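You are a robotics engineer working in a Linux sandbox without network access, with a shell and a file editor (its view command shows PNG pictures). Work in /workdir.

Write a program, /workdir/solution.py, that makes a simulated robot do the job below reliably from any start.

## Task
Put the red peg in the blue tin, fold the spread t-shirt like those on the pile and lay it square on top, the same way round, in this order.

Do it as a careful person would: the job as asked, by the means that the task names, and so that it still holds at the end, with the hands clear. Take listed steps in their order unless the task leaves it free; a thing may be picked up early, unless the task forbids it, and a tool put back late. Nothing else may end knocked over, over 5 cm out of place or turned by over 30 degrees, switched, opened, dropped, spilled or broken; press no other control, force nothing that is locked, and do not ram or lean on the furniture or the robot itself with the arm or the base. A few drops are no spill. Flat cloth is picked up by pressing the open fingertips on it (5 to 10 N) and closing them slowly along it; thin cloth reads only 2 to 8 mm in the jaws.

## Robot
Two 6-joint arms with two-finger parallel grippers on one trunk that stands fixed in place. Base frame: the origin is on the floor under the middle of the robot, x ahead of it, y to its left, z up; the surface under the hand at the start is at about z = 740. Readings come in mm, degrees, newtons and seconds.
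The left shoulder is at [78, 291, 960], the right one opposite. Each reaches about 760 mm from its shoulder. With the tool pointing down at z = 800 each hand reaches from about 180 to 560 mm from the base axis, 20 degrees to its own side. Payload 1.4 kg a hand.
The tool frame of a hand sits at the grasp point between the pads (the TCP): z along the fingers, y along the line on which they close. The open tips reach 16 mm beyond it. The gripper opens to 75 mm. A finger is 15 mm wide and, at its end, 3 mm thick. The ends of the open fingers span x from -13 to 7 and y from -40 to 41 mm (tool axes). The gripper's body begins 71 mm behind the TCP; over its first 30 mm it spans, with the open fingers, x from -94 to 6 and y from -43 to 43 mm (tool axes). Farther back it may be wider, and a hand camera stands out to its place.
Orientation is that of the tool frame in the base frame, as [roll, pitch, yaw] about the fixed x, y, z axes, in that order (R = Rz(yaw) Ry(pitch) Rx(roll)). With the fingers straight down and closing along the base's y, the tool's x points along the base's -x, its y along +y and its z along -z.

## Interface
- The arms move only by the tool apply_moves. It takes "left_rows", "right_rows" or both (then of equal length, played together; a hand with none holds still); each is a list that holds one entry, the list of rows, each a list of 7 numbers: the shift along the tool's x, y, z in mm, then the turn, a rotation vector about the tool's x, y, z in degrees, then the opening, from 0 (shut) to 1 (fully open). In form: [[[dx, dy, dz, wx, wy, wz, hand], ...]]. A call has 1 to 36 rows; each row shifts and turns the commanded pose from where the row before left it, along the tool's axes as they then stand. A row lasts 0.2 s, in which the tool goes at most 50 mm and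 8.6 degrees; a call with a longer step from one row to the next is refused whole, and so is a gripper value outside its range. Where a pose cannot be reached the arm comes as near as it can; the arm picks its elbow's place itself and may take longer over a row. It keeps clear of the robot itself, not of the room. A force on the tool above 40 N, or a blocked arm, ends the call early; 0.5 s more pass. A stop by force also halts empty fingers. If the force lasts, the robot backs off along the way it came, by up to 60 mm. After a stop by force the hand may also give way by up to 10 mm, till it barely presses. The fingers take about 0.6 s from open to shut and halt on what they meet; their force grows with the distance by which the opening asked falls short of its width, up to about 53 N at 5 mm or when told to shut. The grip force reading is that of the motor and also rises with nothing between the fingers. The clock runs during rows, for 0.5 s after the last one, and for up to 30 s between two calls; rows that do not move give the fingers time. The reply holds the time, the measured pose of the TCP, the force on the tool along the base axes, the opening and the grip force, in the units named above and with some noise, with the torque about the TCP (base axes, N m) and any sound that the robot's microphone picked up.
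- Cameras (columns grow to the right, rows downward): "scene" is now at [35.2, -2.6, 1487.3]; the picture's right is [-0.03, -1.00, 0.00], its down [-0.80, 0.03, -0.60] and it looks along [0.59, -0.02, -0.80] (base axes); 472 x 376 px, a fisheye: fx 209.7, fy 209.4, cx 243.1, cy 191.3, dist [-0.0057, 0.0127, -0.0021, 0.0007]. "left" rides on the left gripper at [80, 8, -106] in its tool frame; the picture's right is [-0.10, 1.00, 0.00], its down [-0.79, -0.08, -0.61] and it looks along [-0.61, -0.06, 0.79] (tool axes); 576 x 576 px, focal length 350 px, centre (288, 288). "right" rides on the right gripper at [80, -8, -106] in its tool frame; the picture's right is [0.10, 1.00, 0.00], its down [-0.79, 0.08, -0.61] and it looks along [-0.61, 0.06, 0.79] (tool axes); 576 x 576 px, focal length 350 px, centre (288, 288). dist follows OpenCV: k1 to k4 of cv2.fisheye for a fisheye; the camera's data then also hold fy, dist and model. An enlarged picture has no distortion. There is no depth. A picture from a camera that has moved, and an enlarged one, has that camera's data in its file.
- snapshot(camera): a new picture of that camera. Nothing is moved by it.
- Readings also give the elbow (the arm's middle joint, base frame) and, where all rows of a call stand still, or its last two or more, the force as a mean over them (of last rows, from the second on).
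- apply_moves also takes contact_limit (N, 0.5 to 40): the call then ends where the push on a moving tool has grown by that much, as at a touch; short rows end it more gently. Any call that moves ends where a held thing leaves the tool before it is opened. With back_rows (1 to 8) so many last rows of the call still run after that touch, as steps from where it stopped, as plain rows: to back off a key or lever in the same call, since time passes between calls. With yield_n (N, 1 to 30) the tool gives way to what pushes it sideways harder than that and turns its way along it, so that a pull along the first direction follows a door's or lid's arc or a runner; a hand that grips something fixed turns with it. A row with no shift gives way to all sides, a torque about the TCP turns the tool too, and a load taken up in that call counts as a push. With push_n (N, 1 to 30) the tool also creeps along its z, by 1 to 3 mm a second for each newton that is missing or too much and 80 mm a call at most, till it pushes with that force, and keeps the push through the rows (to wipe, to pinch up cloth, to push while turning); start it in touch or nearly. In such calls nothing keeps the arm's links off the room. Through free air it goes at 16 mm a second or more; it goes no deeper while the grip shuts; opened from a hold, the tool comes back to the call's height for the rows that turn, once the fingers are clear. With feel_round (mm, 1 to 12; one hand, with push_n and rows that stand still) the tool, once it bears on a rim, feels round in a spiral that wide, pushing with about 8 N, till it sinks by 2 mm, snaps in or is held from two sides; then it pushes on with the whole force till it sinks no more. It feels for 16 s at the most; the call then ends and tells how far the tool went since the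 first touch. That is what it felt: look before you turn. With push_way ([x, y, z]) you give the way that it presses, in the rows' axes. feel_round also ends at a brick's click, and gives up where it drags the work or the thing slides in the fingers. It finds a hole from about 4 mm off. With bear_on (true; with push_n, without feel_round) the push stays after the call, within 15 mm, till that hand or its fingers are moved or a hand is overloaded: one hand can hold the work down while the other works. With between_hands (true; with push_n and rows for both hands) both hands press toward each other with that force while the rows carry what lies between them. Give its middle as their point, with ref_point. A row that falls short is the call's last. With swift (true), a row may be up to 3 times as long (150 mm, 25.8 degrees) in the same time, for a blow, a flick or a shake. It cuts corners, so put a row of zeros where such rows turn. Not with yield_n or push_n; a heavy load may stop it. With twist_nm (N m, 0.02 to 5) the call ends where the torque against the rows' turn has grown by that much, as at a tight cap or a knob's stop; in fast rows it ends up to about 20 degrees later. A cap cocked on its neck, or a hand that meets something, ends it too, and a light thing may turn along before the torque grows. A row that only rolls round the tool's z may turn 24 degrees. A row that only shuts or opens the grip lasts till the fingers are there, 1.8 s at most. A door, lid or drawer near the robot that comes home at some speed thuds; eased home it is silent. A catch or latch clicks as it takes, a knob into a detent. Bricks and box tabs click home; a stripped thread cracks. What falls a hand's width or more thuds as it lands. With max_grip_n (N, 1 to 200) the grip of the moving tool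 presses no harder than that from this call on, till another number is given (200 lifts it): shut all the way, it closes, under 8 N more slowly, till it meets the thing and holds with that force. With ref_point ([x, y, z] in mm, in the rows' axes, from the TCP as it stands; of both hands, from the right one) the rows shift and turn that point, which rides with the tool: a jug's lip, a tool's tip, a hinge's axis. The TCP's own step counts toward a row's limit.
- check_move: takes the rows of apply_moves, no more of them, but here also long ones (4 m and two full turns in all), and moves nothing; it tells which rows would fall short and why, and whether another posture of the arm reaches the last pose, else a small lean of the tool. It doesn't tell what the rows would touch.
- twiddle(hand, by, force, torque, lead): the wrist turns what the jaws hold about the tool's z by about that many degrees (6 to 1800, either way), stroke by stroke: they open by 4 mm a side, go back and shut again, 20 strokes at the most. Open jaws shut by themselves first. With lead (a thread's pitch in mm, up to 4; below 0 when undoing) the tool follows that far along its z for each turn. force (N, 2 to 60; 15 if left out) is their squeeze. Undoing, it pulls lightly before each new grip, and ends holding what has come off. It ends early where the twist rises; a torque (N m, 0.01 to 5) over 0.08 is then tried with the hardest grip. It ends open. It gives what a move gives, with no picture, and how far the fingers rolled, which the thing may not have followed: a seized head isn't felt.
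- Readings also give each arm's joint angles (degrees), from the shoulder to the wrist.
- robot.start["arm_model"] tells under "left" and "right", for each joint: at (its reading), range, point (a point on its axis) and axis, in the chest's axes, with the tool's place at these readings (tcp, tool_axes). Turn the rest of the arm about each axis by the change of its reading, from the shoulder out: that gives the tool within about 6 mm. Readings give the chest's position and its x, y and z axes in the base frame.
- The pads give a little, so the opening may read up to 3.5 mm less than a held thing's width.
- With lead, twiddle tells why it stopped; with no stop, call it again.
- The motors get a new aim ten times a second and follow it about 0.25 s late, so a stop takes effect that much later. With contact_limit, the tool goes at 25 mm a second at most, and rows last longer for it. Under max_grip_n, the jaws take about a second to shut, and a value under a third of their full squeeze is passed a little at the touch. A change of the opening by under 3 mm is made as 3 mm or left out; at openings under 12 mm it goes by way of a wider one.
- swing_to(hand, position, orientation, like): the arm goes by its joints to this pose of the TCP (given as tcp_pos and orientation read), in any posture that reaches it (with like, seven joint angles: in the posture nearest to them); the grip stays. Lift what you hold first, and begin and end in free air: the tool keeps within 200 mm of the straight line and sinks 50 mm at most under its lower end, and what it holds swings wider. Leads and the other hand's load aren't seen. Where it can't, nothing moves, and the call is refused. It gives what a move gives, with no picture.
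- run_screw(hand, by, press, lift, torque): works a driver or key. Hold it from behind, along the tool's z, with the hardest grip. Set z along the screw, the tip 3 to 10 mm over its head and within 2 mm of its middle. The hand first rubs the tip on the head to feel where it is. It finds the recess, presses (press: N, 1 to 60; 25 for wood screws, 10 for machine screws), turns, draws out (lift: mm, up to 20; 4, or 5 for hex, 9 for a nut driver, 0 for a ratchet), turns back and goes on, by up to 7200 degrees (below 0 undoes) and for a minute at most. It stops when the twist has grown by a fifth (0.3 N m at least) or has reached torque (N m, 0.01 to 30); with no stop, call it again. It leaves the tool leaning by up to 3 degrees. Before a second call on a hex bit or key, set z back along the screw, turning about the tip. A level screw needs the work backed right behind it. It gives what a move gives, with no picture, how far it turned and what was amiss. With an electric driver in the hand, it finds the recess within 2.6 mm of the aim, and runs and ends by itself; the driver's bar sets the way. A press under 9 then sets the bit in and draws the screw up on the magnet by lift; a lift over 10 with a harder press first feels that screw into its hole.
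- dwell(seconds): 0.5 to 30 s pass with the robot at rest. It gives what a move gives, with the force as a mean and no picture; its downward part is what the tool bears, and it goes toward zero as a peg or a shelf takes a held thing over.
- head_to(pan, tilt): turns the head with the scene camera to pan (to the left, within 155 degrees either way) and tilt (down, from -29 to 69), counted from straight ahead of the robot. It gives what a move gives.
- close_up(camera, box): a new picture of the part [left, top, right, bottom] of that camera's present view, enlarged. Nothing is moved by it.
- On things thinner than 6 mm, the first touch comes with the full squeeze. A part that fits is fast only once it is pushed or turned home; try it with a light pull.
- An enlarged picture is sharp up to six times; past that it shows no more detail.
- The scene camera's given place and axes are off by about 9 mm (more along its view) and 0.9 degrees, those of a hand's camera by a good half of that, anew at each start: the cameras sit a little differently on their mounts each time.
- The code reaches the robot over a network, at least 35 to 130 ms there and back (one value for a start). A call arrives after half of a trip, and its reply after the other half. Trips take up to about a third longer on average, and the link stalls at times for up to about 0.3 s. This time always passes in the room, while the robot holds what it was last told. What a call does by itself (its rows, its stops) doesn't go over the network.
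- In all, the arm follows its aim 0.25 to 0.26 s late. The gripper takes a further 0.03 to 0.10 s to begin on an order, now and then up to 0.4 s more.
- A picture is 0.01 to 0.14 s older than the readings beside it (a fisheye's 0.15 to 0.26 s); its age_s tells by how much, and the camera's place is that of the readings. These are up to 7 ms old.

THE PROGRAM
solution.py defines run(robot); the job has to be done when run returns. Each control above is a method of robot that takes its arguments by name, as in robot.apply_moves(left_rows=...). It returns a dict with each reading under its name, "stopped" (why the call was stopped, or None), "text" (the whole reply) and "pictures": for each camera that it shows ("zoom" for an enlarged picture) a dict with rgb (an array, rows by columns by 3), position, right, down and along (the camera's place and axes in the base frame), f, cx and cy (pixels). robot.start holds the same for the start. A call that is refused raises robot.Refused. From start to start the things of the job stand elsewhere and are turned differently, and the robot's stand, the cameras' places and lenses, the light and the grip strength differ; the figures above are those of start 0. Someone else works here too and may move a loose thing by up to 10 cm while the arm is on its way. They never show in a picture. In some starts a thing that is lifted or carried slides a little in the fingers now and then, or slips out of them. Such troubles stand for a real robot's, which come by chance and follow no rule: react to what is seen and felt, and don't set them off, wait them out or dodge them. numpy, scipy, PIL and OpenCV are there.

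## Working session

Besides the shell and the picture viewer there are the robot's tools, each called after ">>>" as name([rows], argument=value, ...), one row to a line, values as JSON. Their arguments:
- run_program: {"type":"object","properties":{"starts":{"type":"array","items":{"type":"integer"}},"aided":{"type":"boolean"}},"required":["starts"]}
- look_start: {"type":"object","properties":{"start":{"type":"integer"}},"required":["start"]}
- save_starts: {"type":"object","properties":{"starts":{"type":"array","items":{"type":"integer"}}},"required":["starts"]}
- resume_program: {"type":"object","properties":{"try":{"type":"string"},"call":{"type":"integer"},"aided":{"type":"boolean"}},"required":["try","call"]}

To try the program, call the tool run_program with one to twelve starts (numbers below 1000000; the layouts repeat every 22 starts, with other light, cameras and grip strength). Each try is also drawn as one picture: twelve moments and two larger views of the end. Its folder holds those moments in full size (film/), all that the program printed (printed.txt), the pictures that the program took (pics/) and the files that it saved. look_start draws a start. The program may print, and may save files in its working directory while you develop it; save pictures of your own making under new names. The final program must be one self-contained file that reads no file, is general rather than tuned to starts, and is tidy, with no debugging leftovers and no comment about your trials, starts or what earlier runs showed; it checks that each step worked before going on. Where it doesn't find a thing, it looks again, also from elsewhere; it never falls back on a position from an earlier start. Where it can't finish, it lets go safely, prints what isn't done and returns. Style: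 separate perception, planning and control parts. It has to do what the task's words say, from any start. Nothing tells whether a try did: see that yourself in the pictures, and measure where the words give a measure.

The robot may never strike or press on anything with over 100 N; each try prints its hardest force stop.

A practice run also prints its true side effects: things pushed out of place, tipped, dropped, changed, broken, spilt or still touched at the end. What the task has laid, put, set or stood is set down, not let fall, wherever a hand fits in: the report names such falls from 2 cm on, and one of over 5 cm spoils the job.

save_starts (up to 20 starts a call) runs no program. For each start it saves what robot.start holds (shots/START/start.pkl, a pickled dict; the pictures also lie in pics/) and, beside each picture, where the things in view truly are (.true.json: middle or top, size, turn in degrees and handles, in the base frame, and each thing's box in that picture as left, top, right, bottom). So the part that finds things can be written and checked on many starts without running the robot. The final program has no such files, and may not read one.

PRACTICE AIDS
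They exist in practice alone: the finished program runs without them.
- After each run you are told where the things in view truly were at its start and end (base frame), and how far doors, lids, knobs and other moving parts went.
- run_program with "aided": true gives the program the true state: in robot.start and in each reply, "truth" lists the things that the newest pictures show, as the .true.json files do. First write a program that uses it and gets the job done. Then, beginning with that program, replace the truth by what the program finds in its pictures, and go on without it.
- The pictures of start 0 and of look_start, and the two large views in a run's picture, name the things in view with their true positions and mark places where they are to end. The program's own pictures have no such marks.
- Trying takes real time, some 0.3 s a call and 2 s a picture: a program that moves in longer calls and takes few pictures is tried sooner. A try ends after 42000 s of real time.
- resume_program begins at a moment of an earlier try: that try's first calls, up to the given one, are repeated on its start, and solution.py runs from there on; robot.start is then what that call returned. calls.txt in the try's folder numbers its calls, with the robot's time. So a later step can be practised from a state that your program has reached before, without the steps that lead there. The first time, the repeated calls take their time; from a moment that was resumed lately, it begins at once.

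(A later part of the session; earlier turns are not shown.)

View /workdir/view/m.png

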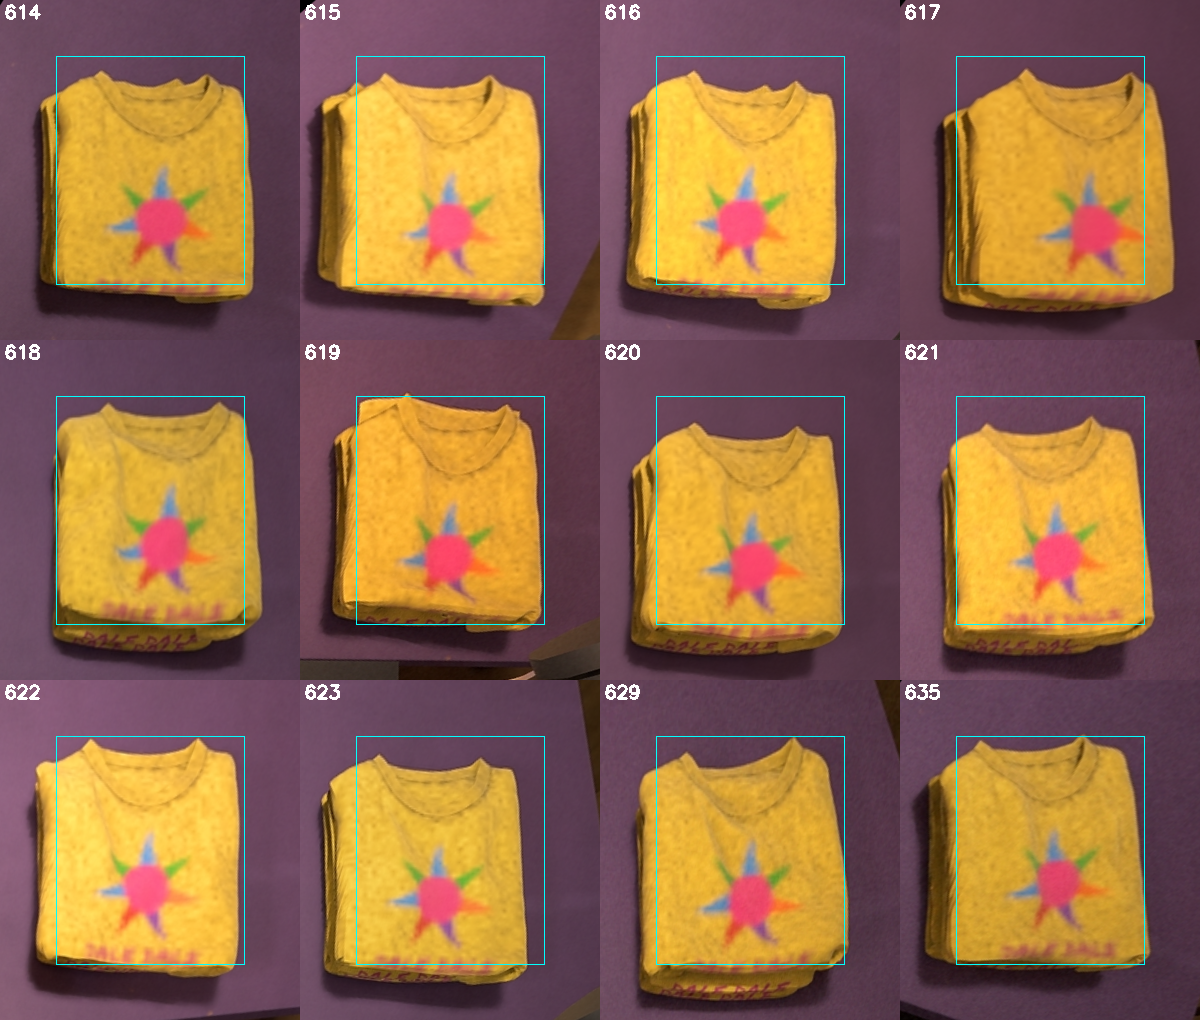

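View /workdir/runs/049_start616/film.png

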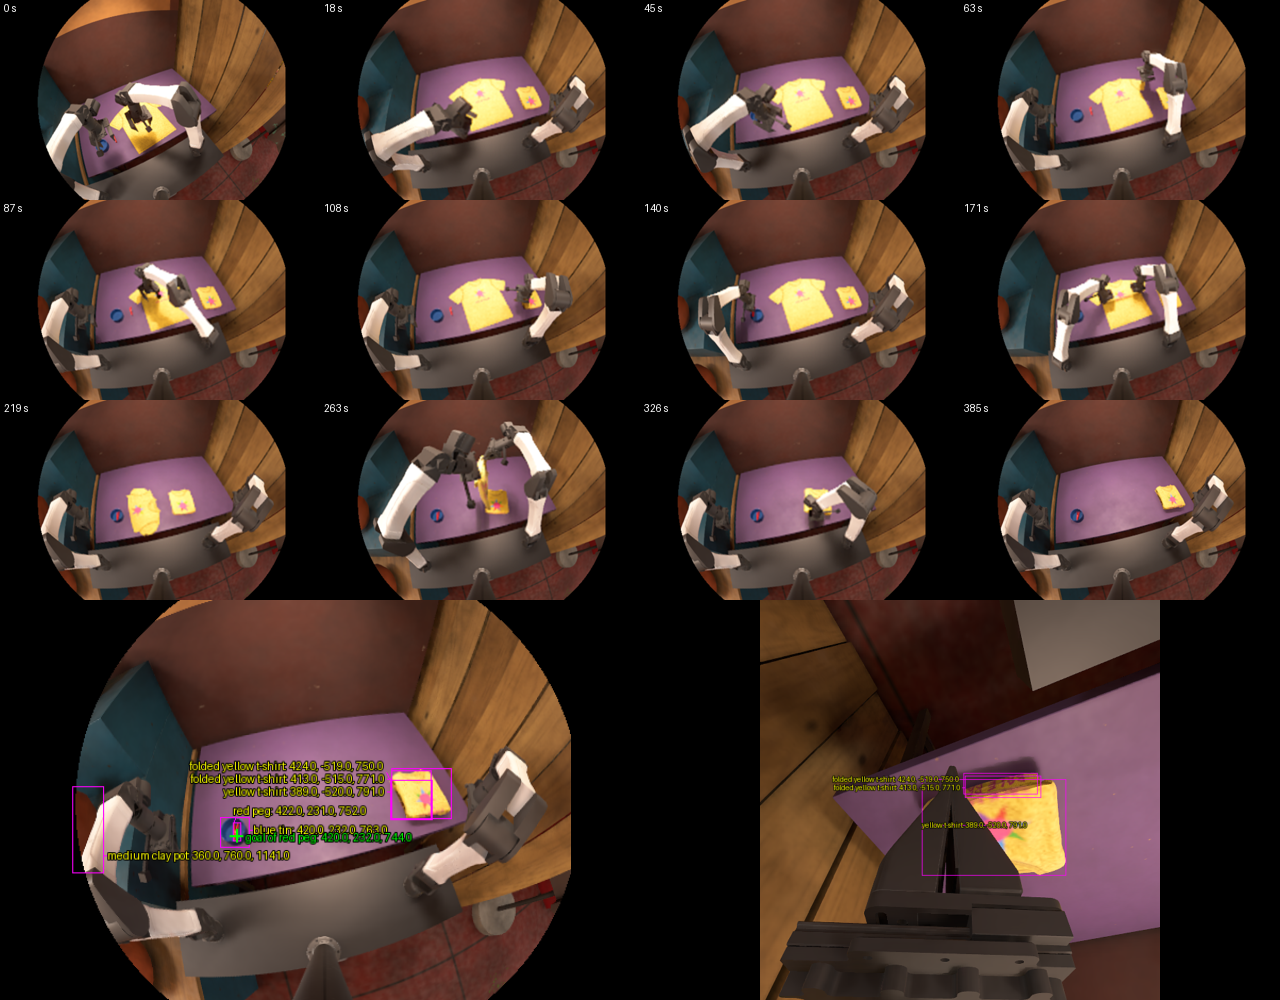

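```bash
cd /workdir && cmp solution.py dev/built_v6.py && echo same_as_v6 && wc -l solution.py && python3 -m py_compile solution.py && echo compiles && grep -nE "open\(|pickle|np\.load|imread|imwrite|truth|\.save\(" solution.py; grep -nE "^(import|from) " solution.py; grep -nE "#.*(start [0-9]|trial|earlier run|debug|TODO)" solution.py; ls
```

```text
same_as_v6
1937 solution.py
compiles
6:from collections import namedtuple
7:from contextlib import contextmanager, suppress
9:import cv2
10:import numpy as np
11:from scipy.ndimage import gaussian_filter1d
12:from scipy.optimize import least_squares
13:from scipy.spatial import cKDTree
14:from scipy.spatial.transform import Rotation
__pycache__
dev
pics
runs
shots
solution.py
start0
view
```

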